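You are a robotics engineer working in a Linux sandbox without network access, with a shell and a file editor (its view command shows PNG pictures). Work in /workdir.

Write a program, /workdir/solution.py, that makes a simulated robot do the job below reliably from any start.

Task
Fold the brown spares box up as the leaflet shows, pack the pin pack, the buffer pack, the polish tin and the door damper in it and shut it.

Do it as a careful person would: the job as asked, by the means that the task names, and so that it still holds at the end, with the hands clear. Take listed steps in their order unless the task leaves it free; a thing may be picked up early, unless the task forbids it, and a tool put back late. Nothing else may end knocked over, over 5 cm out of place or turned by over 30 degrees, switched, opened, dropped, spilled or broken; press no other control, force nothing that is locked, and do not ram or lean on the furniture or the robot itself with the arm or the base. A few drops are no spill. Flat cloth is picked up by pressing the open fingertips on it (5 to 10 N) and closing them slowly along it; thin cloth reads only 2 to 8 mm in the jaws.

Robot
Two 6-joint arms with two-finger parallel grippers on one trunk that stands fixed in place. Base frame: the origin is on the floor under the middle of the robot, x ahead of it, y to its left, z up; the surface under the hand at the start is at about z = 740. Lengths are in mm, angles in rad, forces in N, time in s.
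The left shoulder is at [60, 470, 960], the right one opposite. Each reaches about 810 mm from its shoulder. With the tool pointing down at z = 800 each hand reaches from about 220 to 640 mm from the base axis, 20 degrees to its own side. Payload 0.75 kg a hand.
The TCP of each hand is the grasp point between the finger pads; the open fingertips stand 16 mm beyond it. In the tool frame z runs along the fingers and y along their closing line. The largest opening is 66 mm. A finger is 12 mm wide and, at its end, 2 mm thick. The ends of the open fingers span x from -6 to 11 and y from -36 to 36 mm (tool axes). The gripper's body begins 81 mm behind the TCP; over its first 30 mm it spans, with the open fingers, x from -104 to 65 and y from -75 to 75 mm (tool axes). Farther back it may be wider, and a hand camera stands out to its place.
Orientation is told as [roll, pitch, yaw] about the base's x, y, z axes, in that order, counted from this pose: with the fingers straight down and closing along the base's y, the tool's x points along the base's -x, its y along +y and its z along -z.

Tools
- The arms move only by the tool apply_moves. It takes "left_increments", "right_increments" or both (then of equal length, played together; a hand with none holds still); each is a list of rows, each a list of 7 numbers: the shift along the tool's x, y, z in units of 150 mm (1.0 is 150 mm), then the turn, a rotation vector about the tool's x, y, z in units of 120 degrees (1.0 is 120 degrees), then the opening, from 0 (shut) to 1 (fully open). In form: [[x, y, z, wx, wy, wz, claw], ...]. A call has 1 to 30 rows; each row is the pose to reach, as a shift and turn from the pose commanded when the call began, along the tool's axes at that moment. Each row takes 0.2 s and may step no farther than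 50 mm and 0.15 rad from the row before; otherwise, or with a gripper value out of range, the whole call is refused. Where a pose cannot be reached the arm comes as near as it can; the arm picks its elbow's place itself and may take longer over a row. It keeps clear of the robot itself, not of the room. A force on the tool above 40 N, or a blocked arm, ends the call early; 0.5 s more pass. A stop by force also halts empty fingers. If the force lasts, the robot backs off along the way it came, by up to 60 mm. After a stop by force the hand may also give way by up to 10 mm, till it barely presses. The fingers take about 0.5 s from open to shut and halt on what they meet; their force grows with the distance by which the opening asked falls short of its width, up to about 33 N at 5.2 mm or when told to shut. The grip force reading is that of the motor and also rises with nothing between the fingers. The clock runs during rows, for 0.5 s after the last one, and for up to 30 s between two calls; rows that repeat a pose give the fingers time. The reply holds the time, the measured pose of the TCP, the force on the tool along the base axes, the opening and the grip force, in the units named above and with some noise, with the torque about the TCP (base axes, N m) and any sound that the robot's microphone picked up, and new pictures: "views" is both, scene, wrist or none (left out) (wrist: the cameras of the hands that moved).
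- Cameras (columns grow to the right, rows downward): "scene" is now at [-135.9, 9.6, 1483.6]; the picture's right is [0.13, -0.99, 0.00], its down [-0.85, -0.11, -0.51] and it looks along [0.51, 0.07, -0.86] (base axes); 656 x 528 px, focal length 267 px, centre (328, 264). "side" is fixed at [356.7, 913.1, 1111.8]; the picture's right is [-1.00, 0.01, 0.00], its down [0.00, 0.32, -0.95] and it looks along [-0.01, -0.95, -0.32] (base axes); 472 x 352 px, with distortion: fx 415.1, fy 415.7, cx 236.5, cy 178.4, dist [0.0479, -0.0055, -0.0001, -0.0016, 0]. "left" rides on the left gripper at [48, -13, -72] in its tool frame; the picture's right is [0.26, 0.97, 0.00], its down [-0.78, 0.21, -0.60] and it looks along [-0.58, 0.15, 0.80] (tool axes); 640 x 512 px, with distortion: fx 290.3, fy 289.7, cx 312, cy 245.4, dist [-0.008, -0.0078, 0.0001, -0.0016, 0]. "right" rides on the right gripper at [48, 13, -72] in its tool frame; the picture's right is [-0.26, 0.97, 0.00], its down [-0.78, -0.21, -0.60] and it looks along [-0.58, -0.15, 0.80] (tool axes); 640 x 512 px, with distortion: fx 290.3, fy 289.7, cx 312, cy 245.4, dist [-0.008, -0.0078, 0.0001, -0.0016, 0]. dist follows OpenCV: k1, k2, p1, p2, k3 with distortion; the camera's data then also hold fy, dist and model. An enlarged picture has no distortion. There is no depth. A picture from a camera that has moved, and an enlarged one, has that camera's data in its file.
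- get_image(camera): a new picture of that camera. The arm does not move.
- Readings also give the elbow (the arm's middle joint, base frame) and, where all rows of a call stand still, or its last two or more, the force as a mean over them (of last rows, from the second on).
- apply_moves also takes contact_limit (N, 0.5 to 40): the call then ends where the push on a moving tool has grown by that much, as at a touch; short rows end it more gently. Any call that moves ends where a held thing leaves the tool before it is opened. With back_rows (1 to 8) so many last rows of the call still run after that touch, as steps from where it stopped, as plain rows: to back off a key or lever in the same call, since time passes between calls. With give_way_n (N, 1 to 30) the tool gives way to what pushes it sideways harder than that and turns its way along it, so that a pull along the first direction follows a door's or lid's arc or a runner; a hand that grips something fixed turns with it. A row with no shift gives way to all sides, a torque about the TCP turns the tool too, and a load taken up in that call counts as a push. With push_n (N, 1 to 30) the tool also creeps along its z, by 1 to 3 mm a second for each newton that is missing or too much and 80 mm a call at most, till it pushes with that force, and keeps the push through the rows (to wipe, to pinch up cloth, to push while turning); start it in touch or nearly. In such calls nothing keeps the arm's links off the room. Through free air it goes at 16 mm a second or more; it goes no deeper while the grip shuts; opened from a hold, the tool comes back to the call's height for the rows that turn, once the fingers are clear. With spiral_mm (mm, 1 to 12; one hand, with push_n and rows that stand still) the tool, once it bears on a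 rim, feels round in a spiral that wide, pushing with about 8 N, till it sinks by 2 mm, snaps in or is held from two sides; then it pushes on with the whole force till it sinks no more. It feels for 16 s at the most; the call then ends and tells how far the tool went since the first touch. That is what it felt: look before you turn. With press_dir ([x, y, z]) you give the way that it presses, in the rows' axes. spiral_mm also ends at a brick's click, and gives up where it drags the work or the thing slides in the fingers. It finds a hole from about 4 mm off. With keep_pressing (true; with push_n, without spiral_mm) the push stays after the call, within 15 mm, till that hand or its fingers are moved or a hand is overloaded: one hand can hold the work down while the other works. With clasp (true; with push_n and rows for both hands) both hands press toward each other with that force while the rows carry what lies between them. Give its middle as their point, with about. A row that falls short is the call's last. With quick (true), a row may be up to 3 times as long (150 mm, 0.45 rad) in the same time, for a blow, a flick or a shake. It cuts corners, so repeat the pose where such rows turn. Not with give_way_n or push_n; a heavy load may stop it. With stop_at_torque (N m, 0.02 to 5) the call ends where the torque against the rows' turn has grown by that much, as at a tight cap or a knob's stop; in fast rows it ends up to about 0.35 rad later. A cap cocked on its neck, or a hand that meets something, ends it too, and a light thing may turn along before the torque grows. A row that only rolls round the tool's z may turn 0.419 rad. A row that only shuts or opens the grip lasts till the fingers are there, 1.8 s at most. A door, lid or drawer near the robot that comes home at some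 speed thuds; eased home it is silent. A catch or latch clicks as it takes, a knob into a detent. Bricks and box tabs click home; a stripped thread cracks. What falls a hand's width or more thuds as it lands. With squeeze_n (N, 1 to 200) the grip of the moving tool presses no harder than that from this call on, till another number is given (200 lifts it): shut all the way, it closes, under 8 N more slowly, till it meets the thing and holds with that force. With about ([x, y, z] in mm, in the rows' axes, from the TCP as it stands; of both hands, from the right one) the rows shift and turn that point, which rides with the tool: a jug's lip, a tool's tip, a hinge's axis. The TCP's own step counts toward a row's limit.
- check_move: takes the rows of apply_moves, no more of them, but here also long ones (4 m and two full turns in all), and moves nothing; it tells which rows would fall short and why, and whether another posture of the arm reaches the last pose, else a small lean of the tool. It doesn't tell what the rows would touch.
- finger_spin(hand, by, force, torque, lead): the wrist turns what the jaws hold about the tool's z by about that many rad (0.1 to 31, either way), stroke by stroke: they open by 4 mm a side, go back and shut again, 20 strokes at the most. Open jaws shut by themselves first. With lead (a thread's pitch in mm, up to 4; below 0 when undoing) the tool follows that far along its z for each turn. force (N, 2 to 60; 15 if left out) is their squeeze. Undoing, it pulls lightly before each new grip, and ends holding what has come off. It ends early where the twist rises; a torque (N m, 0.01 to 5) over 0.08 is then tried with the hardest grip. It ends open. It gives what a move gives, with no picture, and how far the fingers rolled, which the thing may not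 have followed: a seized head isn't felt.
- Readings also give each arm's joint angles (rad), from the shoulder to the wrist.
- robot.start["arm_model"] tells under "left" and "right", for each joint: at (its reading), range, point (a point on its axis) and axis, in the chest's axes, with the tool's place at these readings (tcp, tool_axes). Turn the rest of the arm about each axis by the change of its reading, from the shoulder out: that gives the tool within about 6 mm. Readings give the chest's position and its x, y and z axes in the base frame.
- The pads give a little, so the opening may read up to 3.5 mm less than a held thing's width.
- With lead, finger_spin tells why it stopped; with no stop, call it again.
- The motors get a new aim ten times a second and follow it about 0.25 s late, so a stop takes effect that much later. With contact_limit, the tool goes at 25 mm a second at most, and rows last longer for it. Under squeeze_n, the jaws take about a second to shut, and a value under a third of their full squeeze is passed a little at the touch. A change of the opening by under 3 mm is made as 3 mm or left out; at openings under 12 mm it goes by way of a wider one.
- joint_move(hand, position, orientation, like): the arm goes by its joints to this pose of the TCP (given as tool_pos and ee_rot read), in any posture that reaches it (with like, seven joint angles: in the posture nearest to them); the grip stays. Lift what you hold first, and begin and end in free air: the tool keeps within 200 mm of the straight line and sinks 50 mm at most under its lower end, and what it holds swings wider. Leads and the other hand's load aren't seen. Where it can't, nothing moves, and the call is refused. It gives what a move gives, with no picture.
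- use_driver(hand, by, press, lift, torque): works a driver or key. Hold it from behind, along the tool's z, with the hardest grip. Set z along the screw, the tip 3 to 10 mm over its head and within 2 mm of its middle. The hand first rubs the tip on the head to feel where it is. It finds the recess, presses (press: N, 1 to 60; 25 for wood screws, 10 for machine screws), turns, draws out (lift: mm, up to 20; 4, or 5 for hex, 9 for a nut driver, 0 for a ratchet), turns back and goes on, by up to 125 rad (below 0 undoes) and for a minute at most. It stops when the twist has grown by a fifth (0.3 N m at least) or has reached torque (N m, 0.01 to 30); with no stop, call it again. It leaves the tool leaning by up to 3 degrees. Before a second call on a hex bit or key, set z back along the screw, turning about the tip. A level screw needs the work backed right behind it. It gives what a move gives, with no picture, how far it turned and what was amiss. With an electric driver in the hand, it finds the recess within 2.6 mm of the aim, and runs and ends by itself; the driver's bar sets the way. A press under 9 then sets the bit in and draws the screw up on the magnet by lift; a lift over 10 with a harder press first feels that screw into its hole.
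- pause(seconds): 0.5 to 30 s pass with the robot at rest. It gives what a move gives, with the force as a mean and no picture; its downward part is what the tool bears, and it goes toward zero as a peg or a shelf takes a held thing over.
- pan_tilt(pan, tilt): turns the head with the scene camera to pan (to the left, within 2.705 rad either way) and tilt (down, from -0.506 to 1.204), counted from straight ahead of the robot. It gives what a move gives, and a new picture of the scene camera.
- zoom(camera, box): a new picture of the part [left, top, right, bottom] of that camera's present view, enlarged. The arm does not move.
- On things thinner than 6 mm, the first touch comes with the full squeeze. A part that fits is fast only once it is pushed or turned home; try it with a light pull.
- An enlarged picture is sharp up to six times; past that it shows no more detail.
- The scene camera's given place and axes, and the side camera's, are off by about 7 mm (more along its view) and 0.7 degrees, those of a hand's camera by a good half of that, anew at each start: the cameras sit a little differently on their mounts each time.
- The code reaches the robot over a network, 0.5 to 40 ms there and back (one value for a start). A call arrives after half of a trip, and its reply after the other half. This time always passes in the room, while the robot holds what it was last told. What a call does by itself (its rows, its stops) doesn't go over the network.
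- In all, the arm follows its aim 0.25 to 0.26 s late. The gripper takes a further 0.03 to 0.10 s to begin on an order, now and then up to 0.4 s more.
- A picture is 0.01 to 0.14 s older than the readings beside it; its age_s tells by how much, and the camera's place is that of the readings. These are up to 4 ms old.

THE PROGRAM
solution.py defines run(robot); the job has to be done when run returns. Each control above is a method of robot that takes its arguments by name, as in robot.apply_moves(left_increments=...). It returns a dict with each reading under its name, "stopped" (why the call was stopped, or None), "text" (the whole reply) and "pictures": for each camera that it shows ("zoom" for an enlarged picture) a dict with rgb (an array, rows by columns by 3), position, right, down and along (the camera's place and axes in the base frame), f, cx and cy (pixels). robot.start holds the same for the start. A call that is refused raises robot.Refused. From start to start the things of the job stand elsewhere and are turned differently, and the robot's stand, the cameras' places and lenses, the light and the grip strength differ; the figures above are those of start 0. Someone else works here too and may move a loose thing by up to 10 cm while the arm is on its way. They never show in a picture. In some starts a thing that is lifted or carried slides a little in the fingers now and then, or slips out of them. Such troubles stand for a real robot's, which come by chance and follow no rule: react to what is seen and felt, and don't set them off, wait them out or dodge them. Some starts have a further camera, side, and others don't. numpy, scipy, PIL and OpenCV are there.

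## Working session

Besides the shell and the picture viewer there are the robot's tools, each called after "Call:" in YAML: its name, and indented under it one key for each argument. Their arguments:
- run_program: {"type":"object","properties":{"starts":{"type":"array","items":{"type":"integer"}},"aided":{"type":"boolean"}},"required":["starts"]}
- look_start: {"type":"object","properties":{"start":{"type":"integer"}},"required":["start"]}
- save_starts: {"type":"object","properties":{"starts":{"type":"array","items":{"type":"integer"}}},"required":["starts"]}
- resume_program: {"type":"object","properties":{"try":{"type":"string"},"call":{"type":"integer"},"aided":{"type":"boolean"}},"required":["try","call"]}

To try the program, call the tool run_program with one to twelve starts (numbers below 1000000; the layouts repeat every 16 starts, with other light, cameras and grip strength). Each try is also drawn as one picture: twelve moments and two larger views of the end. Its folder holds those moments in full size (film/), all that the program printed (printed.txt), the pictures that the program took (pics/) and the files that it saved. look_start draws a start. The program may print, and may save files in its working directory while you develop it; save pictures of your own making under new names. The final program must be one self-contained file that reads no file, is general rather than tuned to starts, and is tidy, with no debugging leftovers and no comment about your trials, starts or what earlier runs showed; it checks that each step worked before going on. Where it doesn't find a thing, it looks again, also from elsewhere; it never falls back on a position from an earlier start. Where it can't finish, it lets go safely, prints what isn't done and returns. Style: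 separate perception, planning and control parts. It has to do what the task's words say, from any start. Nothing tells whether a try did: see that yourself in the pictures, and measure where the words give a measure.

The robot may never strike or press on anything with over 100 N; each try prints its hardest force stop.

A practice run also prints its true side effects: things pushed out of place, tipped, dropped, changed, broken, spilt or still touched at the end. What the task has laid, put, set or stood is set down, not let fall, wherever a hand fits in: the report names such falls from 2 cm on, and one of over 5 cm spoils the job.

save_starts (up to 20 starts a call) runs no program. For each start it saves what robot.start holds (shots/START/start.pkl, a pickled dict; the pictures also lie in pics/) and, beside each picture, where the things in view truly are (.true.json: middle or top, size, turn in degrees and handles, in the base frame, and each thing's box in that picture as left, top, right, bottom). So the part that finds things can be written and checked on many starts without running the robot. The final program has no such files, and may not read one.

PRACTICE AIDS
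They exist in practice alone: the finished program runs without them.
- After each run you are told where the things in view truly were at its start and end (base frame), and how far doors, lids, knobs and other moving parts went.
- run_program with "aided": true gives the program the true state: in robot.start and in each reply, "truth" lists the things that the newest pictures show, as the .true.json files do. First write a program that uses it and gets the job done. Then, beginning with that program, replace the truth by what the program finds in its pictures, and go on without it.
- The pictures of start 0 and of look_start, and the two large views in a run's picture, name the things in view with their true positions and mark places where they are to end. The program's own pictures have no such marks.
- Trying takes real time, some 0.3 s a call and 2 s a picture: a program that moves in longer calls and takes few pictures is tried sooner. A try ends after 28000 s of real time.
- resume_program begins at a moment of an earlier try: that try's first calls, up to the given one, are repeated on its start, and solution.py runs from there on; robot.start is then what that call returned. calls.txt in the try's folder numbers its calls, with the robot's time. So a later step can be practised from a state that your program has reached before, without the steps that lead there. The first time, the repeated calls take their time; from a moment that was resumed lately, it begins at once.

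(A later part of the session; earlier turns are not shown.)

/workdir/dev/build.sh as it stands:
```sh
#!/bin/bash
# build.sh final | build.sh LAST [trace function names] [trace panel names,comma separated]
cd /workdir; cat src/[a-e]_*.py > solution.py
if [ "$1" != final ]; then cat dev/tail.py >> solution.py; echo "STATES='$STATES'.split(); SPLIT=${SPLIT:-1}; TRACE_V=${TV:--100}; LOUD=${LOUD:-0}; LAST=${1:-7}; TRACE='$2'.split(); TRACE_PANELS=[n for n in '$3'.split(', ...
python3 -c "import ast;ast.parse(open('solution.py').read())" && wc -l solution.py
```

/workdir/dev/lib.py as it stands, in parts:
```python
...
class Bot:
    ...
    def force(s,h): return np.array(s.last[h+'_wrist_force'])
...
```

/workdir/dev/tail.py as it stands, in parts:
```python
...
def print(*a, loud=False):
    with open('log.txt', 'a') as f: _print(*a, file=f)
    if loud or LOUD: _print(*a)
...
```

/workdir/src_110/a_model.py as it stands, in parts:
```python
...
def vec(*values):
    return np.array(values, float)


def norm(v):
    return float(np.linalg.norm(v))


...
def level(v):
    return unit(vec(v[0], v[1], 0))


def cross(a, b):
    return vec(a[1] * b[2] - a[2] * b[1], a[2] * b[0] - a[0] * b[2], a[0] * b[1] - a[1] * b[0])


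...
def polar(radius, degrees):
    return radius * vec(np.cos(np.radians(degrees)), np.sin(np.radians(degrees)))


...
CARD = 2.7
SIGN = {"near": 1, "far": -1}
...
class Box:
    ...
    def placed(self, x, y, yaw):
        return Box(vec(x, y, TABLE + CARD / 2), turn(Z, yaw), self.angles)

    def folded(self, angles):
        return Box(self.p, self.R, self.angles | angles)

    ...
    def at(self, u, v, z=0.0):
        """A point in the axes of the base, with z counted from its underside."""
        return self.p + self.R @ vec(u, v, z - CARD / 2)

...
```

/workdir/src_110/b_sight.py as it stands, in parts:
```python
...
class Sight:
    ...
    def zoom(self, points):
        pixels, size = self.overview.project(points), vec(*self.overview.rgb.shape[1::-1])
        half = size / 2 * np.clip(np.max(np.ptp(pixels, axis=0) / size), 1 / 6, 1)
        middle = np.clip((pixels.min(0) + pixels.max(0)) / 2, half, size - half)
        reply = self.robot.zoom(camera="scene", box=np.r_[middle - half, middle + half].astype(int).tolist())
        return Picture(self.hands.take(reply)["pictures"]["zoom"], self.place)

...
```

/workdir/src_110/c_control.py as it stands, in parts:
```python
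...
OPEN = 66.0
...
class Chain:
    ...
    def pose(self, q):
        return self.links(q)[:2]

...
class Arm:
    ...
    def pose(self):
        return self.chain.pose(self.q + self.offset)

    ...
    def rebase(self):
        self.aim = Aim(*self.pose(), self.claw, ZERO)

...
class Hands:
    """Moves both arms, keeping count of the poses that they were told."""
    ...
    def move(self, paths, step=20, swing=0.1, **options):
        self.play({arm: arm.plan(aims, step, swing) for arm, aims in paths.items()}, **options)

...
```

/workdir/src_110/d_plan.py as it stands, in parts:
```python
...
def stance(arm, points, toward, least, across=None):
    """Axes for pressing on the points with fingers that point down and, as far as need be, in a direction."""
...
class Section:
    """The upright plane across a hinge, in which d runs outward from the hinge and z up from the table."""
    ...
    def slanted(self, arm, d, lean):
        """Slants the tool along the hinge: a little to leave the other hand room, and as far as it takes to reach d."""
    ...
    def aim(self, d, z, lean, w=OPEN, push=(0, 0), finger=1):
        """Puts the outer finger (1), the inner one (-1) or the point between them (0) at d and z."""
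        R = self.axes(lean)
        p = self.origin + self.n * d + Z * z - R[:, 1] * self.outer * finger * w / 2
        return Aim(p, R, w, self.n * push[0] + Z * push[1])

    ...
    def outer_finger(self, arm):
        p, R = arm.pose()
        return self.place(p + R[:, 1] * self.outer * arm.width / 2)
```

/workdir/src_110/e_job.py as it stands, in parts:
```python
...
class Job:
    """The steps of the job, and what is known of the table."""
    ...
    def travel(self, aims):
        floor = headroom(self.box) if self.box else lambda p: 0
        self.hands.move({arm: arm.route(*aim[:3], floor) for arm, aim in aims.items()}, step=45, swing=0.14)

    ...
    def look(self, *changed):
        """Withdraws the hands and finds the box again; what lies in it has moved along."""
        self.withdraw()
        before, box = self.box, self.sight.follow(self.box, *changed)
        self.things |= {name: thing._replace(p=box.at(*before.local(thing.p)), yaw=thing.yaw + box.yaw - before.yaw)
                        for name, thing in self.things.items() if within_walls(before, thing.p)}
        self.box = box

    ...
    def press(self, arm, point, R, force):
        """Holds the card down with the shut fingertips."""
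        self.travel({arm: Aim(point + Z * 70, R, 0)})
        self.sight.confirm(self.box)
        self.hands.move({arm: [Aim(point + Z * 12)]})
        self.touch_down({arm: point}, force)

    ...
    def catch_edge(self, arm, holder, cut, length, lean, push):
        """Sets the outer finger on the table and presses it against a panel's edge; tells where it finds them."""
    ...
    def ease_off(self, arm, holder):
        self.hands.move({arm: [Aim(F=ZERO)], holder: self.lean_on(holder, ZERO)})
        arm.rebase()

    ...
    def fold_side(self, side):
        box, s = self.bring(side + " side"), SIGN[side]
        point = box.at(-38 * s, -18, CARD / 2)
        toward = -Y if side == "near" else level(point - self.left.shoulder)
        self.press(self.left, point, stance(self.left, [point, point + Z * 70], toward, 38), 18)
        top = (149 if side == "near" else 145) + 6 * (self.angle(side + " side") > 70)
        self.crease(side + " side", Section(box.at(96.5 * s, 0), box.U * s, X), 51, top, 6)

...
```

Call:
run_program:
  starts: [245,250]
  aided: true

```text
start 245: the program ran to its end; ended at 363 s after 234 calls; force stops 0; side effects: none; picture: runs/112_start245/film.png
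truly, at the start (base frame, mm): brown spares box middle [416.0, -169.0, 741.0], turned -162.0 degrees; pin pack middle [567.0, 215.0, 750.0], turned -64.0 degrees; brown spares box inside top [416.0, -171.0, 743.0], turned -162.0 degrees; buffer pack middle [430.0, 109.0, 749.0], turned -111.0 degrees; polish tin middle [561.0, 129.0, 749.0], turned -4.0 degrees; door damper middle [598.0, 33.0, 748.0], turned -105.0 degrees; brown spares box inner wall middle [366.0, -12.0, 741.0], turned to -0.0 degrees (shut 90.0, open 0.0); brown spares box wall top middle [374.0, -39.0, 741.0], turned to -0.0 degrees (shut 90.0, open 0.0); brown spares box right front ear middle [267.0, -104.0, 741.0], turned to -0.0 degrees (shut 90.0, open 0.0); brown spares box front wall middle [383.0, -67.0, 741.0], turned to -0.0 degrees (shut 90.0, open 0.0); brown spares box right side middle [299.0, -206.0, 741.0], turned to 0.0 degrees (shut 90.0, open 0.0); brown spares box left front ear middle [499.0, -30.0, 741.0], turned to -0.0 degrees (shut 90.0, open 0.0); brown spares box right back ear middle [332.0, -308.0, 741.0], turned to 0.0 degrees (shut 90.0, open 0.0); brown spares box back wall middle [448.0, -271.0, 741.0], turned to -0.0 degrees (shut 90.0, open 0.0); brown spares box left side middle [532.0, -132.0, 741.0], turned to 0.0 degrees (shut 90.0, open 0.0)
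truly, at the end (base frame, mm): brown spares box middle [405.0, -70.0, 742.0], turned 179.0 degrees; pin pack middle [567.0, 215.0, 750.0], turned -64.0 degrees; brown spares box inside top [405.0, -71.0, 743.0], turned 179.0 degrees; buffer pack middle [434.0, 214.0, 749.0], turned -35.0 degrees; polish tin middle [561.0, 129.0, 749.0], turned -4.0 degrees; door damper middle [598.0, 33.0, 748.0], turned -105.0 degrees; brown spares box lid flap middle [400.0, -377.0, 742.0], turned to 0.0 degrees (shut 90.0, open 0.0); brown spares box right lid wing middle [290.0, -281.0, 742.0], turned to 0.1 degrees (shut 90.0, open 0.0); brown spares box lid middle [402.0, -279.0, 741.0], turned to -0.0 degrees (shut 90.0, open 0.0); brown spares box left lid wing middle [513.0, -284.0, 742.0], turned to 0.1 degrees (shut 90.0, open 0.0); brown spares box right back ear middle [291.0, -169.0, 768.0], turned to -36.0 degrees (shut 90.0, open 0.0); brown spares box back wall middle [403.0, -177.0, 741.0], turned to -0.0 degrees (shut 90.0, open 0.0); brown spares box left back ear middle [516.0, -172.0, 768.0], turned to -38.7 degrees (shut 90.0, open 0.0)
truly, parts that move: brown spares box inner wall turns from 90 (shut) to 0 (open) degrees: -0 at the start, -0 to 0.1 on the way, 0.1 at the end; brown spares box wall top turns from 90 (shut) to 0 (open) degrees: -0 at the start, -0.1 to -0 on the way, -0.1 at the end; brown spares box right front ear turns from 90 (shut) to 0 (open) degrees: -0 at the start, -67.9 to -0 on the way, -36 at the end; brown spares box front wall turns from 90 (shut) to 0 (open) degrees: -0 at the start, -0 to -0 on the way, 0 at the end; brown spares box right side turns from 90 (shut) to 0 (open) degrees: 0 at the start, 0 to 157.7 on the way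, 92.4 at the end; brown spares box left front ear turns from 90 (shut) to 0 (open) degrees: -0 at the start, -73 to -0 on the way, -38.7 at the end; brown spares box right back ear turns from 90 (shut) to 0 (open) degrees: 0 at the start, -67.9 to 0 on the way, -36 at the end; brown spares box back wall turns from 90 (shut) to 0 (open) degrees: -0 at the start, -0 to -0 on the way, -0 at the end
   errors [-1.2 -0.2  0.3  1.9  1.4 -1.3  2.   3.1 -1.1 -0.2 -0.1 -0. ] [ 1.5  0.2 -0.2 -2.6 -1.1  0.2  3.1  1.4  0.9  0.3  0.3  0.2] box [ 417.5 -167.3  741.4] -161.7687538405955 head [-128.2   -0.2 1482.1]
   #147 caught 51 [0.8 0.4] edge at [501.7 -63.1 740. ]
   #157 caught 51 [0.2 1.2] edge at [501.7 -63.1 740. ]
   #208 caught 51 [-3.2  1. ] edge at [255.5 -65.2 740. ]
   #218 caught 51 [-4.4  1.1] edge at [255.5 -65.2 740. ]
END call 230 t 363 nbe -36 fbe -39 |

start 250: the program ran to its end; ended at 1369 s after 864 calls; force stops 0; side effects: none; picture: runs/112_start250/film.png
truly, at the start (base frame, mm): brown spares box middle [448.0, -102.0, 741.0], turned 157.0 degrees; pin pack middle [287.0, 77.0, 750.0], turned 81.0 degrees; brown spares box inside top [447.0, -103.0, 743.0], turned 157.0 degrees; buffer pack middle [431.0, 196.0, 749.0], turned 69.0 degrees; polish tin middle [577.0, 321.0, 749.0], turned 71.0 degrees; door damper middle [509.0, 244.0, 748.0], turned -96.0 degrees; brown spares box right side middle [335.0, -55.0, 741.0], turned to 0.0 degrees (shut 90.0, open 0.0); brown spares box right back ear middle [294.0, -154.0, 741.0], turned to 0.0 degrees (shut 90.0, open 0.0); brown spares box back wall middle [407.0, -201.0, 741.0], turned to -0.0 degrees (shut 90.0, open 0.0); brown spares box right front ear middle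 [377.0, 44.0, 741.0], turned to -0.0 degrees (shut 90.0, open 0.0); brown spares box right lid wing middle [263.0, -255.0, 741.0], turned to 0.0 degrees (shut 90.0, open 0.0); brown spares box front wall middle [489.0, -3.0, 741.0], turned to -0.0 degrees (shut 90.0, open 0.0); brown spares box lid middle [368.0, -295.0, 741.0], turned to 0.0 degrees (shut 90.0, open 0.0); brown spares box wall top middle [500.0, 24.0, 741.0], turned to -0.0 degrees (shut 90.0, open 0.0); brown spares box left side middle [561.0, -149.0, 741.0], turned to 0.0 degrees (shut 90.0, open 0.0); brown spares box left back ear middle [520.0, -247.0, 741.0], turned to 0.0 degrees (shut 90.0, open 0.0)
truly, at the end (base frame, mm): brown spares box middle [393.0, 125.0, 741.0], turned 179.0 degrees; pin pack middle [432.0, 147.0, 753.0], turned 88.0 degrees; brown spares box inside top [393.0, 123.0, 743.0], turned 179.0 degrees; buffer pack middle [357.0, 151.0, 752.0], turned 88.0 degrees; polish tin middle [434.0, 82.0, 752.0], turned -6.0 degrees; door damper middle [367.0, 88.0, 751.0], turned -1.0 degrees; brown spares box wall top middle [395.0, 203.0, 793.0], turned to 82.5 degrees (shut 90.0, open 0.0); brown spares box right front ear middle [327.0, 205.0, 767.0], turned to 89.6 degrees (shut 90.0, open 0.0); brown spares box front wall middle [395.0, 207.0, 767.0], turned to 89.5 degrees (shut 90.0, open 0.0); brown spares box inner wall middle [395.0, 199.0, 768.0], turned to 96.7 degrees (shut 90.0, open 0.0); brown spares box lid flap middle [387.0, -170.0, 773.0], turned to 57.4 degrees (shut 90.0, open 0.0); brown spares box left front ear middle [462.0, 202.0, 767.0], turned to 89.6 degrees (shut 90.0, open 0.0); brown spares box right side middle [297.0, 127.0, 767.0], turned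 to 90.0 degrees (shut 90.0, open 0.0)
truly, parts that move: brown spares box right side turns from 90 (shut) to 0 (open) degrees: 0 at the start, 0 to 154.4 on the way, 90 at the end; brown spares box right back ear turns from 90 (shut) to 0 (open) degrees: 0 at the start, -57.1 to 156.3 on the way, 90.6 at the end; brown spares box back wall turns from 90 (shut) to 0 (open) degrees: -0 at the start, -0.5 to 83.3 on the way, 1.3 at the end; brown spares box right front ear turns from 90 (shut) to 0 (open) degrees: -0 at the start, -57.1 to 152.8 on the way, 89.6 at the end; brown spares box right lid wing turns from 90 (shut) to 0 (open) degrees: 0 at the start, 0 to 172 on the way, 102.1 at the end; brown spares box front wall turns from 90 (shut) to 0 (open) degrees: -0 at the start, -0 to 90.6 on the way, 89.5 at the end; brown spares box lid turns from 90 (shut) to 0 (open) degrees: 0 at the start, 0 to 30 on the way, 3.2 at the end; brown spares box wall top turns from 90 (shut) to 0 (open) degrees: -0 at the start, -0.4 to 98.3 on the way, 82.5 at the end
   errors [ 0.8  0.5 -0.6 -1.6 -0.3  1.7 -4.  -4.6  1.  -0.3 -0.2 -0.2] [ 1.1  0.5 -0.4 -3.4  0.5  0.6 -0.1  2.4 -0.2  0.  -0.5 -0.3] box [ 448.  -102.6  741.4] 157.5254988939857 head [-135.2   -3.7 1487.7]
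   #148 caught 51 [-1.4 -0.5] edge at [508.5 -73.7 740. ]
   #161 caught 51 [0.1 3.3] edge at [508.5 -73.7 740. ]
   #243 caught 51 [-2.3  1.3] edge at [256.8 -60.9 740. ]
   #255 caught 51 [-7.3  0.7] edge at [256.8 -60.9 740. ]
   #391 caught 107 [-0.4 -1.1] edge at [397.  118.7 740. ]
   #403 caught 107 [-7.3 -1.1] edge at [397.  118.7 740. ]
   #429 caught 107 [ 0.5 -1.4] edge at [401.7 109.4 740. ]
   #441 caught 107 [ 0.5 -0.7] edge at [401.7 109.4 740. ]
   #517 caught 246.4 [ 2.9 -1.8] edge at [ 433.5 -403.1  740. ]
   #583 TROUBLE stopped in row 7 (left hand): the held thing left the tool; the commanded pose is now the  @ convey:1609 _crease:2225
   #601 inspect door damper [513.4 249.5 745.1] L [ 0.3 -1.  -0. ] T [0.9 0.2 0.4] flat | truth [510.0, 244.0, 748.0] -77.0 0
   #731 caught 42.6 [-1.8  0.5] edge at [ 421.7 -203.7  740. ]
   #744 caught 42.6 [-12.3  -0.5] edge at [ 421.7 -203.7  740. ]
   #774 caught 42.7 [ 0.2 -1.2] edge at [514.3 -95.1 740. ]
   #783 caught 42.7 [-1.1 -0.4] edge at [514.3 -95.1 740. ]
   #834 caught 42.7 [2.  1.3] edge at [257.5 -98.8 740. ]
   #843 caught 42.7 [2.5 1. ] edge at [257.5 -98.8 740. ]
END call 860 t 1369 FW 90 top 82 IW 97 fl 57 ns 90 nfe 90 ffe 90 | pol(-41,40,11) pin(-38,-24,13) buf(36,-27,12) doo(25,35,11)
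```

```bash
cd /workdir; sed -n 1,34p runs/112_start245/log.txt | cut -c1-200; grep -n -A24 "mark.*far" runs/112_start250/log.txt | tail -26 | cut -c1-200; ls state | grep "^245\|^250"
```

```text
STEP 0 find the blank and the things call 0 t 0
   errors [-1.2 -0.2  0.3  1.9  1.4 -1.3  2.   3.1 -1.1 -0.2 -0.1 -0. ] [ 1.5  0.2 -0.2 -2.6 -1.1  0.2  3.1  1.4  0.9  0.3  0.3  0.2] box [ 417.5 -167.3  741.4] -161.7687538405955 head [-128.2   -0.2 
   edge 238.0 depth [858, 694, 678, 658] (417,-167,198) err(1,1,0)
STEP 1 fold the sides up call 64 t 116
   mark 65 far
   #66 carry l buffer pack (430,110)->(430,216) tilt 0 roll 0
   look [ 417.5 -167.3] -161.8 true [416.0, -169.0, 741.0] -162.0
   #91 drag (417,-167,198)->(350,-65)
   look [363.2 -80.1] -175.1 true [362.0, -81.0, 742.0] -176.0
   #112 drag (363,-80,185)->(350,-65)
   look [354.2 -66.5] -178.7 true [353.0, -67.0, 742.0] -179.0
     #138 settle finger [4.6 8.7] F [ 6.9 -2.6]
     #139 settle finger [ 6.4 12.9] F [ 5.7 -3.1]
     #140 settle finger [ 4.5 13.6] F [ 7.3 -2.1]
     #141 settle finger [ 7.1 10.8] F [-7.2  1.4]
     #142 _crease finger [6.  0.8] F [-2.  11.5]
     #144 bear finger [6.  0.1] F [1.  9.7]
     #145 bear finger [6.2 0.4] F [-4.7  1.2]
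     #146 _crease finger [0.8 1.2] F [22.1 -1. ]
   #147 caught 51 [0.8 0.4] edge at [501.7 -63.1 740. ]
     #151 settle finger [ 4.9 12. ] F [ 7.1 -0.4]
     #152 _crease finger [7.5 0.5] F [-8.2 10.5]
     #154 bear finger [7.1 0.5] F [-3.   8.9]
     #155 bear finger [7.  1.2] F [-5.1  2.6]
     #156 _crease finger [0.2 0.4] F [20.2  1.9]
   #157 caught 51 [0.2 1.2] edge at [501.7 -63.1 740. ]
      crease far side 118@7 138@7 142@7
   #168 see (359,-70,181) err(1,0,0) fs 94 ffe -39 fbe -39
   look [359.2 -70.3] -178.7 true [358.0, -71.0, 742.0] -179.0
   mark 169 near
   #170 drag (359,-70,181)->(404,-65)
   look [403.  -64.9] -179.9 true [402.0, -66.0, 742.0] 180.0
     #199 settle finger [ 4.3 10.3] F [0.6 1.1]
     #200 settle finger [ 4.3 12.3] F [ 0.8 -3.7]
--
174:   mark 753 far
175-     #765 settle finger [3.  9.7] F [ 8.1 -2.2]
176-     #766 settle finger [4.  9.3] F [-7.   0.9]
177-     #767 settle finger [5.3 9.1] F [ 5.1 -2.3]
178-     #768 settle finger [ 7.5 14.4] F [ 5.8 -2.8]
179-     #769 _crease finger [ 5.1 -0.6] F [ 1. 13.]
180-     #771 bear finger [ 4.5 -1.2] F [-7.1  6.1]
181-     #772 bear finger [ 4.9 -1.2] F [3.9 7.2]
182-     #773 _crease finger [ 0.2 -0.7] F [23.1  0.1]
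183-   #774 caught 42.7 [ 0.2 -1.2] edge at [514.3 -95.1 740. ]
184-     #778 _crease finger [ 4.8 -0.9] F [-7.7  9.2]
185-     #780 bear finger [ 4.7 -0.9] F [-0.3  9.4]
186-     #781 bear finger [ 5.1 -0.4] F [-5.6  2. ]
187-     #782 _crease finger [-1.1 -0.5] F [23.7  0.6]
188-   #783 caught 42.7 [-1.1 -0.4] edge at [514.3 -95.1 740. ]
189-      crease far wing 122@7 159@7
190-   #793 see (376,125,182) err(0,-2,1) fl 58 nbe 92 fbe 93 fwg 97
191-   look [376.4 126. ] -178.3 true [376.0, 128.0, 741.0] -179.0
192-   mark 794 near
193-   #794 tow (376,125,182)->(396,125)
194-   look [394.7 124.8] 179.4 true [395.0, 126.0, 741.0] 179.0
195-     #826 settle finger [ 3.7 10.9] F [0.3 1.1]
196-     #827 settle finger [ 5.1 10.4] F [-1.5 -3.2]
197-     #828 settle finger [ 5.6 11.9] F [-0.  -2.4]
198-     #829 _crease finger [4.8 1.4] F [ 3.1 10.2]
245_116.5.pkl
245_117.5.pkl
245_270.2.pkl
245_363.4.pkl
250_107.5.pkl
250_108.5.pkl
250_1112.0.pkl
250_1113.0.pkl
250_1196.5.pkl
250_1266.4.pkl
250_1368.7.pkl
250_274.8.pkl
250_343.4.pkl
250_434.2.pkl
250_435.2.pkl
250_472.3.pkl
250_508.8.pkl
250_565.5.pkl
250_605.2.pkl
250_748.2.pkl
250_817.7.pkl
250_880.3.pkl
```

```bash
cd /workdir && cat > dev/hook_re.py <<'EOF'
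job.hands.adrift = True
for a in job.hands.both: a.sent = a.q; a.claw = min(OPEN, a.width); a.rebase()
if START == 245:
    job.box = job.box.placed(372, -81, 179); job.look()
if START == 250:
    job.box = job.box.placed(384, 126, 180).folded({"back wall": 0, "lid": 0, "flap": 55, "far wing": 0}); job.look({"back wall": 60, "lid": 40}, {"flap": 120})
EOF
STATES="245_117.5 250_1196.5" HOOK="$(cat dev/hook_edge.py dev/hook_re.py)" dev/build.sh 7
```

```text
2277 solution.py
```

Call:
resume_program:
  try: "111_start245"
  call: 114
  aided: true

```text
start 245: the program ran to its end; ended at 539 s after 216 calls; force stops 0; side effects: none; picture: runs/113_start245/film.png
truly, at the start (base frame, mm): brown spares box middle [416.0, -169.0, 741.0], turned -162.0 degrees; pin pack middle [567.0, 215.0, 750.0], turned -64.0 degrees; brown spares box inside top [416.0, -171.0, 743.0], turned -162.0 degrees; buffer pack middle [430.0, 109.0, 749.0], turned -111.0 degrees; polish tin middle [561.0, 129.0, 749.0], turned -4.0 degrees; door damper middle [598.0, 33.0, 748.0], turned -105.0 degrees; brown spares box inner wall middle [366.0, -12.0, 741.0], turned to -0.0 degrees (shut 90.0, open 0.0); brown spares box wall top middle [374.0, -39.0, 741.0], turned to -0.0 degrees (shut 90.0, open 0.0); brown spares box right front ear middle [267.0, -104.0, 741.0], turned to -0.0 degrees (shut 90.0, open 0.0); brown spares box front wall middle [383.0, -67.0, 741.0], turned to -0.0 degrees (shut 90.0, open 0.0); brown spares box right side middle [299.0, -206.0, 741.0], turned to 0.0 degrees (shut 90.0, open 0.0); brown spares box left front ear middle [499.0, -30.0, 741.0], turned to -0.0 degrees (shut 90.0, open 0.0); brown spares box right back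 ear middle [332.0, -308.0, 741.0], turned to 0.0 degrees (shut 90.0, open 0.0); brown spares box back wall middle [448.0, -271.0, 741.0], turned to -0.0 degrees (shut 90.0, open 0.0); brown spares box left side middle [532.0, -132.0, 741.0], turned to 0.0 degrees (shut 90.0, open 0.0)
truly, at the end (base frame, mm): brown spares box middle [373.0, -81.0, 742.0], turned 180.0 degrees; pin pack middle [567.0, 215.0, 750.0], turned -64.0 degrees; brown spares box inside top [373.0, -83.0, 743.0], turned 180.0 degrees; buffer pack middle [433.0, 213.0, 749.0], turned -34.0 degrees; polish tin middle [561.0, 129.0, 749.0], turned -4.0 degrees; door damper middle [598.0, 33.0, 748.0], turned -105.0 degrees; brown spares box lid flap middle [372.0, -388.0, 742.0], turned to 0.0 degrees (shut 90.0, open 0.0); brown spares box lid middle [372.0, -290.0, 741.0], turned to 0.0 degrees (shut 90.0, open 0.0); brown spares box right lid wing middle [260.0, -293.0, 742.0], turned to 0.0 degrees (shut 90.0, open 0.0); brown spares box left lid wing middle [484.0, -294.0, 742.0], turned to 0.0 degrees (shut 90.0, open 0.0); brown spares box back wall middle [372.0, -188.0, 742.0], turned to -0.0 degrees (shut 90.0, open 0.0); brown spares box right back ear middle [250.0, -187.0, 742.0], turned to 0.0 degrees (shut 90.0, open 0.0); brown spares box left back ear middle [494.0, -188.0, 742.0], turned to 0.2 degrees (shut 90.0, open 0.0)
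truly, parts that move: brown spares box inner wall turns from 90 (shut) to 0 (open) degrees: -0 at the start, -0 to 0.1 on the way, 0 at the end; brown spares box wall top turns from 90 (shut) to 0 (open) degrees: -0 at the start, -0.1 to -0 on the way, -0.1 at the end; brown spares box right front ear turns from 90 (shut) to 0 (open) degrees: -0 at the start, -0 to -0 on the way, 0 at the end; brown spares box front wall turns from 90 (shut) to 0 (open) degrees: -0 at the start, -0 to -0 on the way, 0 at the end; brown spares box right side turns from 90 (shut) to 0 (open) degrees: 0 at the start, 0 to 0 on the way, 0 at the end; brown spares box left front ear turns from 90 (shut) to 0 (open) degrees: -0 at the start, -0 to 0.1 on the way, 0.1 at the end; brown spares box right back ear turns from 90 (shut) to 0 (open) degrees: 0 at the start, 0 to 0 on the way, 0 at the end; brown spares box back wall turns from 90 (shut) to 0 (open) degrees: -0 at the start, -0 to -0 on the way, -0 at the end
   #88 caught 51 [0.3 0.6] edge at [502.5 -61.3 740. ]
   #101 caught 51 [1.8 0.5] edge at [502.5 -61.3 740. ]
   #132 caught 51 [-0.9  1.1] edge at [506.7 -64.4 740. ]
   #145 caught 51 [-0.5  0.9] edge at [506.7 -64.4 740. ]
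   #174 caught 51 [-1.3  0.4] edge at [509.9 -68.1 740. ]
   #186 caught 51 [-0.4  0.5] edge at [509.9 -68.1 740. ]
   #218 caught 51 [1.2 1.1] edge at [513.  -69.9 740. ]
   #230 caught 51 [ 2.5 -0.2] edge at [513.  -69.9 740. ]
   #258 caught 51 [-1.2  0.6] edge at [518.2 -73.5 740. ]
   #270 caught 51 [0.3 1. ] edge at [518.2 -73.5 740. ]
FAILED 1 it did not work
```

```bash
cd /workdir && sed -n 1,50p runs/113_start245/log.txt | cut -c1-200; ls runs/113_start245/pics | grep right.png | head -12 | tr '\n' ' '; ls runs/112_start245/pics | grep right.png | sed -n 9,16p | tr '\n' ' '
```

```text
   look [355.1 -65.6] -178.3 true [353.0, -68.0, 742.0] -179.0
STEP 1 fold the sides up call 69 t 193
   mark 70 far
     #80 settle finger [ 3.6 11.8] F [ 3.4 -2. ]
     #81 settle finger [4.  9.6] F [-5.6  0.5]
     #82 settle finger [ 4.2 11.6] F [-7.3  1.1]
     #83 settle finger [ 5.1 13.8] F [ 7.4 -2.5]
     #84 _crease finger [3.8 0.7] F [-4.2 15. ]
     #86 bear finger [3.4 0.6] F [-0.5  6.4]
     #87 _crease finger [0.3 0.5] F [21.1  0.9]
   #88 caught 51 [0.3 0.6] edge at [502.5 -61.3 740. ]
     #92 settle finger [2.8 7.8] F [-5.6  1.4]
     #93 settle finger [ 4.3 18.9] F [ 0.1 -1.8]
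     #94 settle finger [ 5.4 13.7] F [0.5 1.3]
     #95 settle finger [4.2 8.5] F [3.  1.7]
     #96 _crease finger [5.9 0.8] F [ 0.5 16. ]
     #98 bear finger [8.2 3.8] F [-5.6  1.2]
     #99 bear finger [6.5 0.5] F [-4.4  2.1]
     #100 _crease finger [1.8 1.2] F [18.  -1.6]
   #101 caught 51 [1.8 0.5] edge at [502.5 -61.3 740. ]
      crease far side 133@7 168@7
   #111 see (359,-68,181) err(2,2,0)
   look [359.2 -68.1] -178.6 true [357.0, -71.0, 742.0] -179.0
   mark 112 far
     #123 settle finger [3.4 8.5] F [ 8.4 -1.5]
     #124 settle finger [2.9 8.2] F [-7.3  0.8]
     #125 settle finger [ 5.7 14.2] F [ 1.5 -3. ]
     #126 settle finger [ 6.  15.6] F [ 8.3 -1.9]
     #127 _crease finger [4.2 0.8] F [-7.  13.6]
     #129 bear finger [4.1 0.8] F [ 3.2 11.2]
     #130 bear finger [5.5 1.1] F [ 4.3 -0.4]
     #131 _crease finger [-0.9  1.2] F [16.4 -0.6]
   #132 caught 51 [-0.9  1.1] edge at [506.7 -64.4 740. ]
     #136 settle finger [ 6.4 10.2] F [ 8.5 -2.4]
     #137 settle finger [ 2.8 12.3] F [ 6.3 -2. ]
     #138 settle finger [ 3.7 12.7] F [ 8.7 -1.7]
     #139 settle finger [ 4.8 12.7] F [ 6.7 -1.6]
     #140 _crease finger [6.5 0. ] F [ 0.1 16.5]
     #142 bear finger [8.6 3.4] F [-6.2  0.8]
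     #143 bear finger [7.7 0.9] F [3.3 6.3]
     #144 _crease finger [-0.5  0.6] F [23.5 -0.4]
   #145 caught 51 [-0.5  0.9] edge at [506.7 -64.4 740. ]
      crease far side 133@7 169@7
   #155 see (362,-71,181) err(2,2,0)
   look [362.4 -71.9] -178.5 true [360.0, -74.0, 742.0] -179.0
   mark 156 far
     #165 settle finger [ 3.  10.6] F [ 3.2 -2.2]
     #166 settle finger [ 7.4 16.5] F [-1.6 -2.3]
     #167 settle finger [4.8 9.8] F [-0.7  1.1]
     #168 settle finger [5.1 9.4] F [ 4.8 -2.2]
161_right.png 164_right.png 174_right.png 179_right.png 209_right.png 213_right.png 223_right.png 227_right.png 255_right.png 259_right.png 269_right.png 272_right.png 069_right.png 168_right.png 172_right.png 179_right.png 183_right.png 235_right.png 239_right.png 247_right.png 
```

```bash
cd /workdir && python3 - <<'EOF'
from PIL import Image, ImageDraw
fs=['113_start245/pics/161','113_start245/pics/164','113_start245/pics/174','113_start245/pics/179','112_start245/pics/168','112_start245/pics/172','112_start245/pics/179','112_start245/pics/183']
out=Image.new('RGB',(4*400,2*320))
for k,f in enumerate(fs):
    im=Image.open(f'runs/{f}_right.png').convert('RGB').resize((400,320)); ImageDraw.Draw(im).text((3,3),f,fill=(255,255,0)); out.paste(im,((k%4)*400,(k//4)*320))
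out.save('/tmp/m.png')
EOF
```

```text
(no output)
```

View /tmp/m.png

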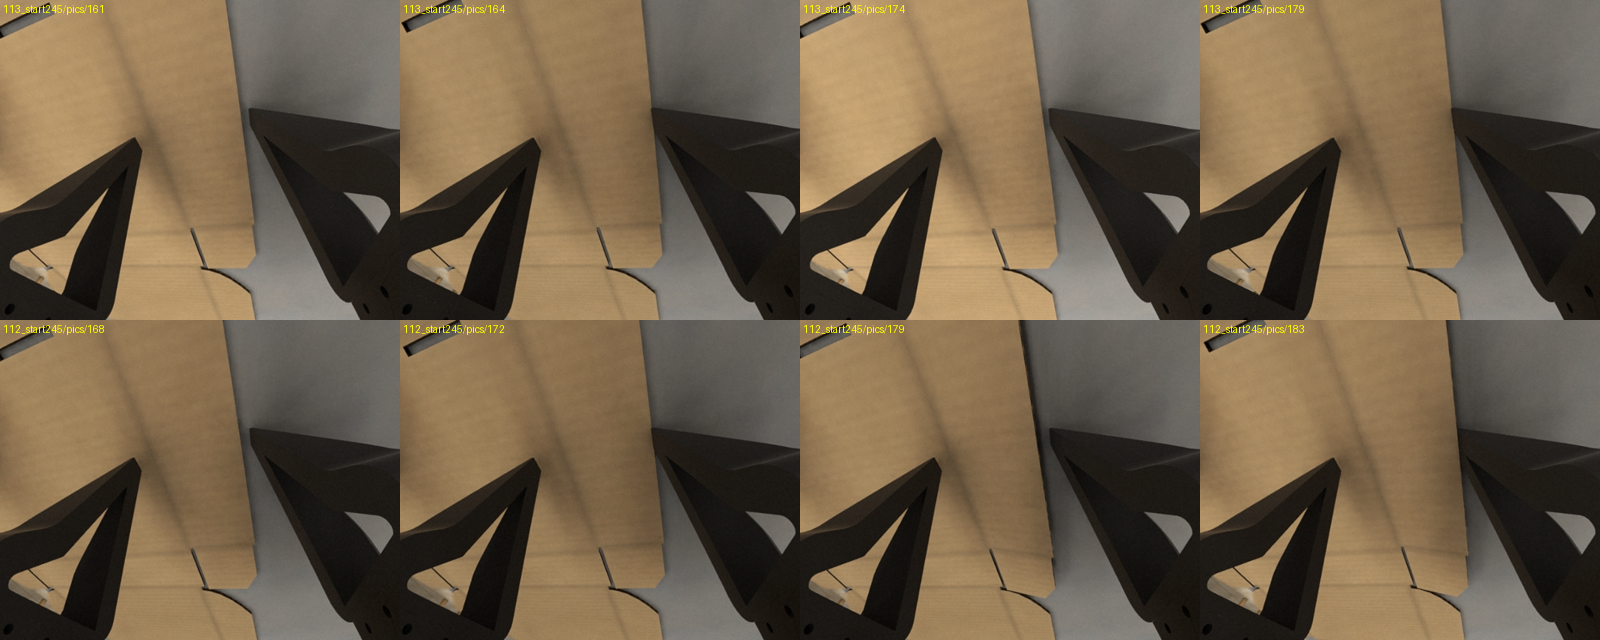

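```bash
cd /workdir && ls state | grep "^245" | tr '\n' ' '; cat > dev/hook_lift.py <<'EOF'
globals()['LAST'] = 1
def _once(self):
    self.fold_side("far"); self.look({"far side": 120})
Job.fold_sides = _once
def _rp(self, arm, holder, cut, *a, r=Job.raise_panel):
    p0 = Hands.play
    def pl(h, scripts, rest=0, **o):
        fr = sys._getframe(1); names = []
        while fr.f_code.co_name != 'raise_panel': names.append(fr.f_code.co_name); fr = fr.f_back
        lifting = names in (['move', '_crease'],) and arm.aim.F.any()
        parts = [{arm: [row]} for row in scripts[arm]] if lifting else [scripts]
        for part in parts:
            p0(h, part, rest, **o)
            if 'settle' not in names:
                ang = ''
                if lifting: JOB.sight.zoom([cut.origin + cut.n * 25]); ang = SPY.fresh.get('far side', {}).get('now')
                R = arm.pose()[1]
                print('     #%d %s' % (SPY.n, names[-1]), 'finger', cut.outer_finger(arm), 'F', vec(arm.force @ cut.n, arm.force[2]), 'lean %.1f slant %.1f' % (np.degrees(np.arcsin(-R[:, 2] @ cut.n)), np.degrees(np.arcsin(R[:, 2] @ cross(Z, cut.n)))), 'holder', vec(holder.force @ cut.n, holder.force[2]), ang, loud=True)
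    Hands.play = pl
    try: r(self, arm, holder, cut, *a)
    finally: Hands.play = p0
Job.raise_panel = _rp
EOF
STATES="245_117.5 250_1196.5" HOOK="$(cat dev/hook_lift.py; sed 's/placed(372, -81, 179)/placed(354, -66, 181)/' dev/hook_re.py)" dev/build.sh 7
```

```text
245_116.5.pkl 245_117.5.pkl 245_193.1.pkl 245_194.3.pkl 245_264.4.pkl 245_270.2.pkl 245_334.2.pkl 245_363.4.pkl 245_402.5.pkl 245_472.9.pkl 2275 solution.py
```

Call:
resume_program:
  try: "111_start245"
  call: 114
  aided: true

```text
start 245: the program ran to its end; ended at 281 s after 116 calls; force stops 0; side effects: none; picture: runs/114_start245/film.png
truly, at the start (base frame, mm): brown spares box middle [416.0, -169.0, 741.0], turned -162.0 degrees; pin pack middle [567.0, 215.0, 750.0], turned -64.0 degrees; brown spares box inside top [416.0, -171.0, 743.0], turned -162.0 degrees; buffer pack middle [430.0, 109.0, 749.0], turned -111.0 degrees; polish tin middle [561.0, 129.0, 749.0], turned -4.0 degrees; door damper middle [598.0, 33.0, 748.0], turned -105.0 degrees; brown spares box inner wall middle [366.0, -12.0, 741.0], turned to -0.0 degrees (shut 90.0, open 0.0); brown spares box wall top middle [374.0, -39.0, 741.0], turned to -0.0 degrees (shut 90.0, open 0.0); brown spares box right front ear middle [267.0, -104.0, 741.0], turned to -0.0 degrees (shut 90.0, open 0.0); brown spares box front wall middle [383.0, -67.0, 741.0], turned to -0.0 degrees (shut 90.0, open 0.0); brown spares box right side middle [299.0, -206.0, 741.0], turned to 0.0 degrees (shut 90.0, open 0.0); brown spares box left front ear middle [499.0, -30.0, 741.0], turned to -0.0 degrees (shut 90.0, open 0.0); brown spares box right back ear middle [332.0, -308.0, 741.0], turned to 0.0 degrees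 (shut 90.0, open 0.0); brown spares box back wall middle [448.0, -271.0, 741.0], turned to -0.0 degrees (shut 90.0, open 0.0); brown spares box left side middle [532.0, -132.0, 741.0], turned to 0.0 degrees (shut 90.0, open 0.0)
truly, at the end (base frame, mm): brown spares box middle [359.0, -73.0, 742.0], turned -179.0 degrees; pin pack middle [567.0, 215.0, 750.0], turned -64.0 degrees; brown spares box inside top [359.0, -74.0, 743.0], turned -179.0 degrees; buffer pack middle [433.0, 213.0, 749.0], turned -34.0 degrees; polish tin middle [561.0, 129.0, 749.0], turned -4.0 degrees; door damper middle [598.0, 33.0, 748.0], turned -105.0 degrees; brown spares box lid flap middle [364.0, -379.0, 742.0], turned to 0.0 degrees (shut 90.0, open 0.0); brown spares box lid middle [362.0, -282.0, 741.0], turned to 0.0 degrees (shut 90.0, open 0.0); brown spares box right lid wing middle [251.0, -287.0, 742.0], turned to 0.0 degrees (shut 90.0, open 0.0); brown spares box left lid wing middle [474.0, -283.0, 742.0], turned to 0.1 degrees (shut 90.0, open 0.0); brown spares box back wall middle [360.0, -180.0, 742.0], turned to -0.0 degrees (shut 90.0, open 0.0); brown spares box right back ear middle [238.0, -182.0, 742.0], turned to 0.0 degrees (shut 90.0, open 0.0); brown spares box left back ear middle [482.0, -177.0, 742.0], turned to 0.4 degrees (shut 90.0, open 0.0)
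truly, parts that move: brown spares box inner wall turns from 90 (shut) to 0 (open) degrees: -0 at the start, -0 to -0 on the way, 0 at the end; brown spares box wall top turns from 90 (shut) to 0 (open) degrees: -0 at the start, -0.1 to -0 on the way, -0.1 at the end; brown spares box right front ear turns from 90 (shut) to 0 (open) degrees: -0 at the start, -0 to -0 on the way, 0 at the end; brown spares box front wall turns from 90 (shut) to 0 (open) degrees: -0 at the start, -0 to -0 on the way, 0 at the end; brown spares box right side turns from 90 (shut) to 0 (open) degrees: 0 at the start, 0 to 0 on the way, 0 at the end; brown spares box left front ear turns from 90 (shut) to 0 (open) degrees: -0 at the start, -0 to -0 on the way, 0 at the end; brown spares box right back ear turns from 90 (shut) to 0 (open) degrees: 0 at the start, 0 to 0 on the way, 0 at the end; brown spares box back wall turns from 90 (shut) to 0 (open) degrees: -0 at the start, -0 to -0 on the way, -0 at the end
4] F [ 2.5 -2.8] lean 9.4 slant 7.1 holder [-6.7 16.6] -0.0
     #118 _crease finger [16.2 14.7] F [ 6.8 -2.2] lean 9.3 slant 7.2 holder [-7.2 16.4] -0.0
     #119 ease_off finger [36.8 23.8] F [ 0.4 -2.3] lean 7.2 slant 7.3 holder [ 0.  18.7] 
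     #120 _crease finger [57.9 10.3] F [2.5 1. ] lean 5.8 slant 7.7 holder [ 0.8 20.1] 
     #125 catch_edge finger [56.2  1. ] F [-9.3 14.4] lean 5.8 slant 8.0 holder [ 0.7 17. ] 
     #126 catch_edge finger [55.8  0.6] F [0.2 7.8] lean 6.0 slant 7.9 holder [ 0.5 18.9] 
     #127 catch_edge finger [52.5  0. ] F [21.3 -0.6] lean 5.7 slant 8.1 holder [-8.2 19.1] 
     #129 _crease finger [52.5  0.6] F [10.8  8.5] lean 5.7 slant 8.1 holder [-7.8 17. ] 0.0
     #131 _crease finger [52.9  1. ] F [8.  6.5] lean 6.2 slant 8.1 holder [-8.8 16.6] -0.0
     #133 _crease finger [52.8  1.9] F [15.7 -1.9] lean 6.3 slant 8.2 holder [-7.9 16.7] 0.5
     #135 _crease finger [39.3  3.6] F [8.  2.9] lean 7.5 slant 8.1 holder [-6.6 15.4] -0.0
     #137 _crease finger [30.4  3.9] F [7.6 0.9] lean 8.1 slant 7.9 holder [-6.6 15.3] -0.0
     #139 _crease finger [27.   3.8] F [ 6.9 -0.2] lean 8.4 slant 7.8 holder [-5.3 15.4] -0.0
     #141 _crease finger [24.6  4.9] F [ 6.8 -1.4] lean 8.8 slant 7.6 holder [-5.8 15.2] -0.0
     #143 _crease finger [22.4  7.7] F [ 7.4 -2.5] lean 8.9 slant 7.5 holder [-6.5 15.2] -0.0
     #145 _crease finger [22.4 10.9] F [ 7.1 -2.7] lean 8.8 slant 7.6 holder [-5.3 15. ] -0.0
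     #147 _crease finger [22.  14.9] F [ 6.6 -2. ] lean 8.8 slant 7.6 holder [-7.  14.3] -0.0
     #149 _crease finger [22.2 18.7] F [ 7.4 -2.5] lean 8.7 slant 7.7 holder [-6.1 15.1] -0.0
     #151 _crease finger [20.1 20.1] F [ 7.7 -1.7] lean 8.5 slant 7.7 holder [-6.4 15.2] -0.0
     #153 _crease finger [19.6 23.6] F [ 8.  -1.9] lean 8.1 slant 7.9 holder [-5.6 15.7] -0.0
     #155 _crease finger [17.  25.7] F [ 7.4 -2.2] lean 8.1 slant 7.9 holder [-6.  15.1] -0.0
     #157 _crease finger [15.8 30. ] F [ 7.2 -2. ] lean 7.7 slant 8.0 holder [-6.9 14.4] -0.0
     #159 _crease finger [14.8 30.8] F [ 5.9 -1.8] lean 7.6 slant 8.1 holder [-5.7 15.5] 0.0
     #161 _crease finger [13.  31.6] F [ 6.8 -1.2] lean 7.7 slant 8.0 holder [-6.6 14.9] 0.0
     #163 _crease finger [11.7 34.1] F [ 5.6 -1.7] lean 7.3 slant 8.1 holder [-6.1 15.1] 0.0
     #165 _crease finger [ 9.5 36.3] F [ 6.4 -1.8] lean 7.3 slant 8.1 holder [-5.6 14.9] 0.0
     #167 _crease finger [ 7.3 36.8] F [ 6.6 -1.6] lean 7.3 slant 8.1 holder [-5.5 15.4] 0.0
END call 177 t 281  |
```

```bash
cd /workdir && sed -n 1,22p runs/114_start245/log.txt | cut -c1-200; grep -h "crease far side\|crease far wing\|crease near\|crease flap" runs/10[38]_start*/log.txt | awk '{k=$2" "$3; if ($2=="flap") k="flap"; n[k]++; last=$NF; split(last,a,"@"); if (a[1]>=163 && k!="far wing" && k!="near wing") m[k]++} END {for (k in n) print k, n[k], m[k]}'; for f in runs/10[38]_start*/log.txt; do echo -n "$(basename $(dirname $f)): "; grep "mark" $f | awk '{printf "%s%s ", $3,$4}'; echo; done
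```

```text
STEP 1 fold the sides up call 69 t 193
   mark 70 far
     #80 travel finger [ 52.2 108. ] F [-7.4 -0.6] lean 6.3 slant 7.9 holder [-3.5 20.1] 
     #81 _crease finger [57.7 10.4] F [0.4 1.5] lean 5.8 slant 7.7 holder [-3.2 20.3] 
     #86 catch_edge finger [56.1  0.2] F [-10.2  11.8] lean 5.8 slant 8.1 holder [-3. 19.] 
     #87 catch_edge finger [55.1  0.1] F [-2.4  6.4] lean 6.0 slant 7.9 holder [-3.  20.3] 
     #88 catch_edge finger [51.8  0.4] F [16.7 -1.1] lean 5.7 slant 7.8 holder [-9.3 17.5] 
     #90 _crease finger [51.6  0.8] F [9.4 7.5] lean 5.8 slant 7.8 holder [-7.  15.8] 0.0
     #92 _crease finger [50.7 -0.1] F [8.  3.9] lean 6.1 slant 7.6 holder [-8.  18.1] 0.0
     #94 _crease finger [51.1  3.2] F [12.4 -1.5] lean 6.1 slant 7.9 holder [-8.6 18.4] 0.5
     #96 _crease finger [30.6  4.3] F [ 5.8 -2.1] lean 8.0 slant 8.3 holder [-7.  16.3] -0.0
     #98 _crease finger [27.   4.2] F [ 7.  -0.4] lean 8.4 slant 7.9 holder [-7.2 16.5] -0.0
     #100 _crease finger [25.9  4.1] F [ 3.1 -1.6] lean 8.6 slant 7.8 holder [-6.4 15.7] -0.0
     #102 _crease finger [25.4  3.8] F [ 6.8 -2.4] lean 8.7 slant 7.7 holder [-6.8 16.7] -0.0
     #104 _crease finger [22.7  3.5] F [ 4.1 -2.1] lean 9.2 slant 7.3 holder [-6.2 17.2] -0.0
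     #106 _crease finger [22.8  6.5] F [ 6.8 -2.2] lean 9.1 slant 7.4 holder [-7. 16.] -0.0
     #108 _crease finger [22.4  7.9] F [ 6.3 -1.9] lean 9.1 slant 7.4 holder [-6.3 16.2] -0.0
     #110 _crease finger [21.4  9.3] F [ 7.2 -1.8] lean 9.1 slant 7.4 holder [-6.3 16.5] -0.0
     #112 _crease finger [20.3 11. ] F [ 7.2 -2.1] lean 9.2 slant 7.3 holder [-6.5 16.7] -0.0
     #114 _crease finger [17.8 12.2] F [ 7.7 -1.6] lean 9.3 slant 7.2 holder [-6.5 16.3] -0.0
     #116 _crease finger [16.6 12.4] F [ 2.5 -2.8] lean 9.4 slant 7.1 holder [-6.7 16.6] -0.0
     #118 _crease finger [16.2 14.7] F [ 6.8 -2.2] lean 9.3 slant 7.2 holder [-7.2 16.4] -0.0
near side 24 
far wing 22 
far side 35 11
flap 22 
near wing 22 
103_start212: far far near nearback nearfront farback farfront   far near  
103_start213: far far near nearback nearfront farback farfront   far near  
103_start214: far far far near nearback nearfront farback farfront   far near  
103_start215: far near nearback nearfront farback farfront   far near  
103_start216: far near nearback nearfront farback farfront   far near  
103_start217: far near nearback nearfront farback farfront   far near  
103_start218: far far near nearback nearfront farback farfront   far near  
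103_start219: far near nearback nearfront farback farfront   far near  
103_start220: far near nearback nearfront farback farfront   far near  
103_start221: far near nearback nearfront farback farfront   far near  
103_start222: far near nearback nearfront farback farfront     
103_start223: far near nearback nearfront farback farfront    far near  
108_start224: far near nearback nearfront farback farfront   far near  
108_start225: far far far far near nearback nearfront farback farfront   far near  
108_start226: far near nearback nearfront farback farfront   far near  
108_start227: far near nearback nearfront farback farfront   far near  
108_start228: far near nearback nearfront farback farfront   far near  
108_start229: far near nearback nearfront farback farfront   far near  
108_start230: far far near nearback nearfront farback farfront   far near  
108_start232: far far near nearback nearfront farback farfront     
108_start233: far near nearback nearfront farback farfront   far near  
108_start236: far far near nearback nearfront farback farfront   far near  
108_start237: far far near nearback nearfront farback farfront   far near  
108_start238: far near nearback nearfront farback farfront   far near  
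```

```bash
cd /workdir
cat > dev/hook_ladder.py <<'EOF'
globals()['LAST'] = 1
def _once(self):
    hands, arm, holder = self.hands, self.right, self.left
    for lean, push in LADDER:
        box, s = self.box, SIGN["far"]
        point = box.at(-38 * s, -18, CARD / 2)
        self.press(self.left, point, stance(self.left, [point, point + Z * 70], level(point - self.left.shoulder), 38), 18)
        cut, length = Section(box.at(96.5 * s, 0), box.U * s, X), 51
        cut.slanted(arm, length - 25, lean)
        self.travel({arm: cut.aim(length + 5, 110, lean)})
        hands.move({arm: [cut.aim(length + 5, 12, lean)]})
        found = self.catch_edge(arm, holder, cut, length, lean, push); F = arm.force @ cut.n
        hands.move({arm: [cut.aim(*(found + polar(length, a)), lean, push=(-push, up)) for a, up in ((0, 1), (8, 2))]}, step=3)
        JOB.sight.zoom([cut.origin + cut.n * 25]); ang = SPY.fresh.get('far side', {}).get('now')
        print('lean', lean, 'push', push, 'slant %.0f' % np.degrees(np.arctan(norm(cut.slant))), 'found', found, 'F %.0f' % F, '-> finger', cut.outer_finger(arm), 'F', vec(arm.force @ cut.n, arm.force[2]), 'angle', ang, loud=True)
        self.ease_off(arm, holder)
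        self.look({"far side": 40}); print('   rests at', SPY.fresh.get('far side', {}).get('now'), 'box', self.box.p[:2], loud=True)
Job.fold_sides = _once
EOF
STATES="245_117.5" HOOK="$(echo "globals()['LADDER']=[(6,16),(9,16),(12,16),(15,16),(18,16)]"; cat dev/hook_ladder.py; sed 's/placed(372, -81, 179)/placed(354, -66, 181)/' dev/hook_re.py)" dev/build.sh 7
```

```text
2272 solution.py
```

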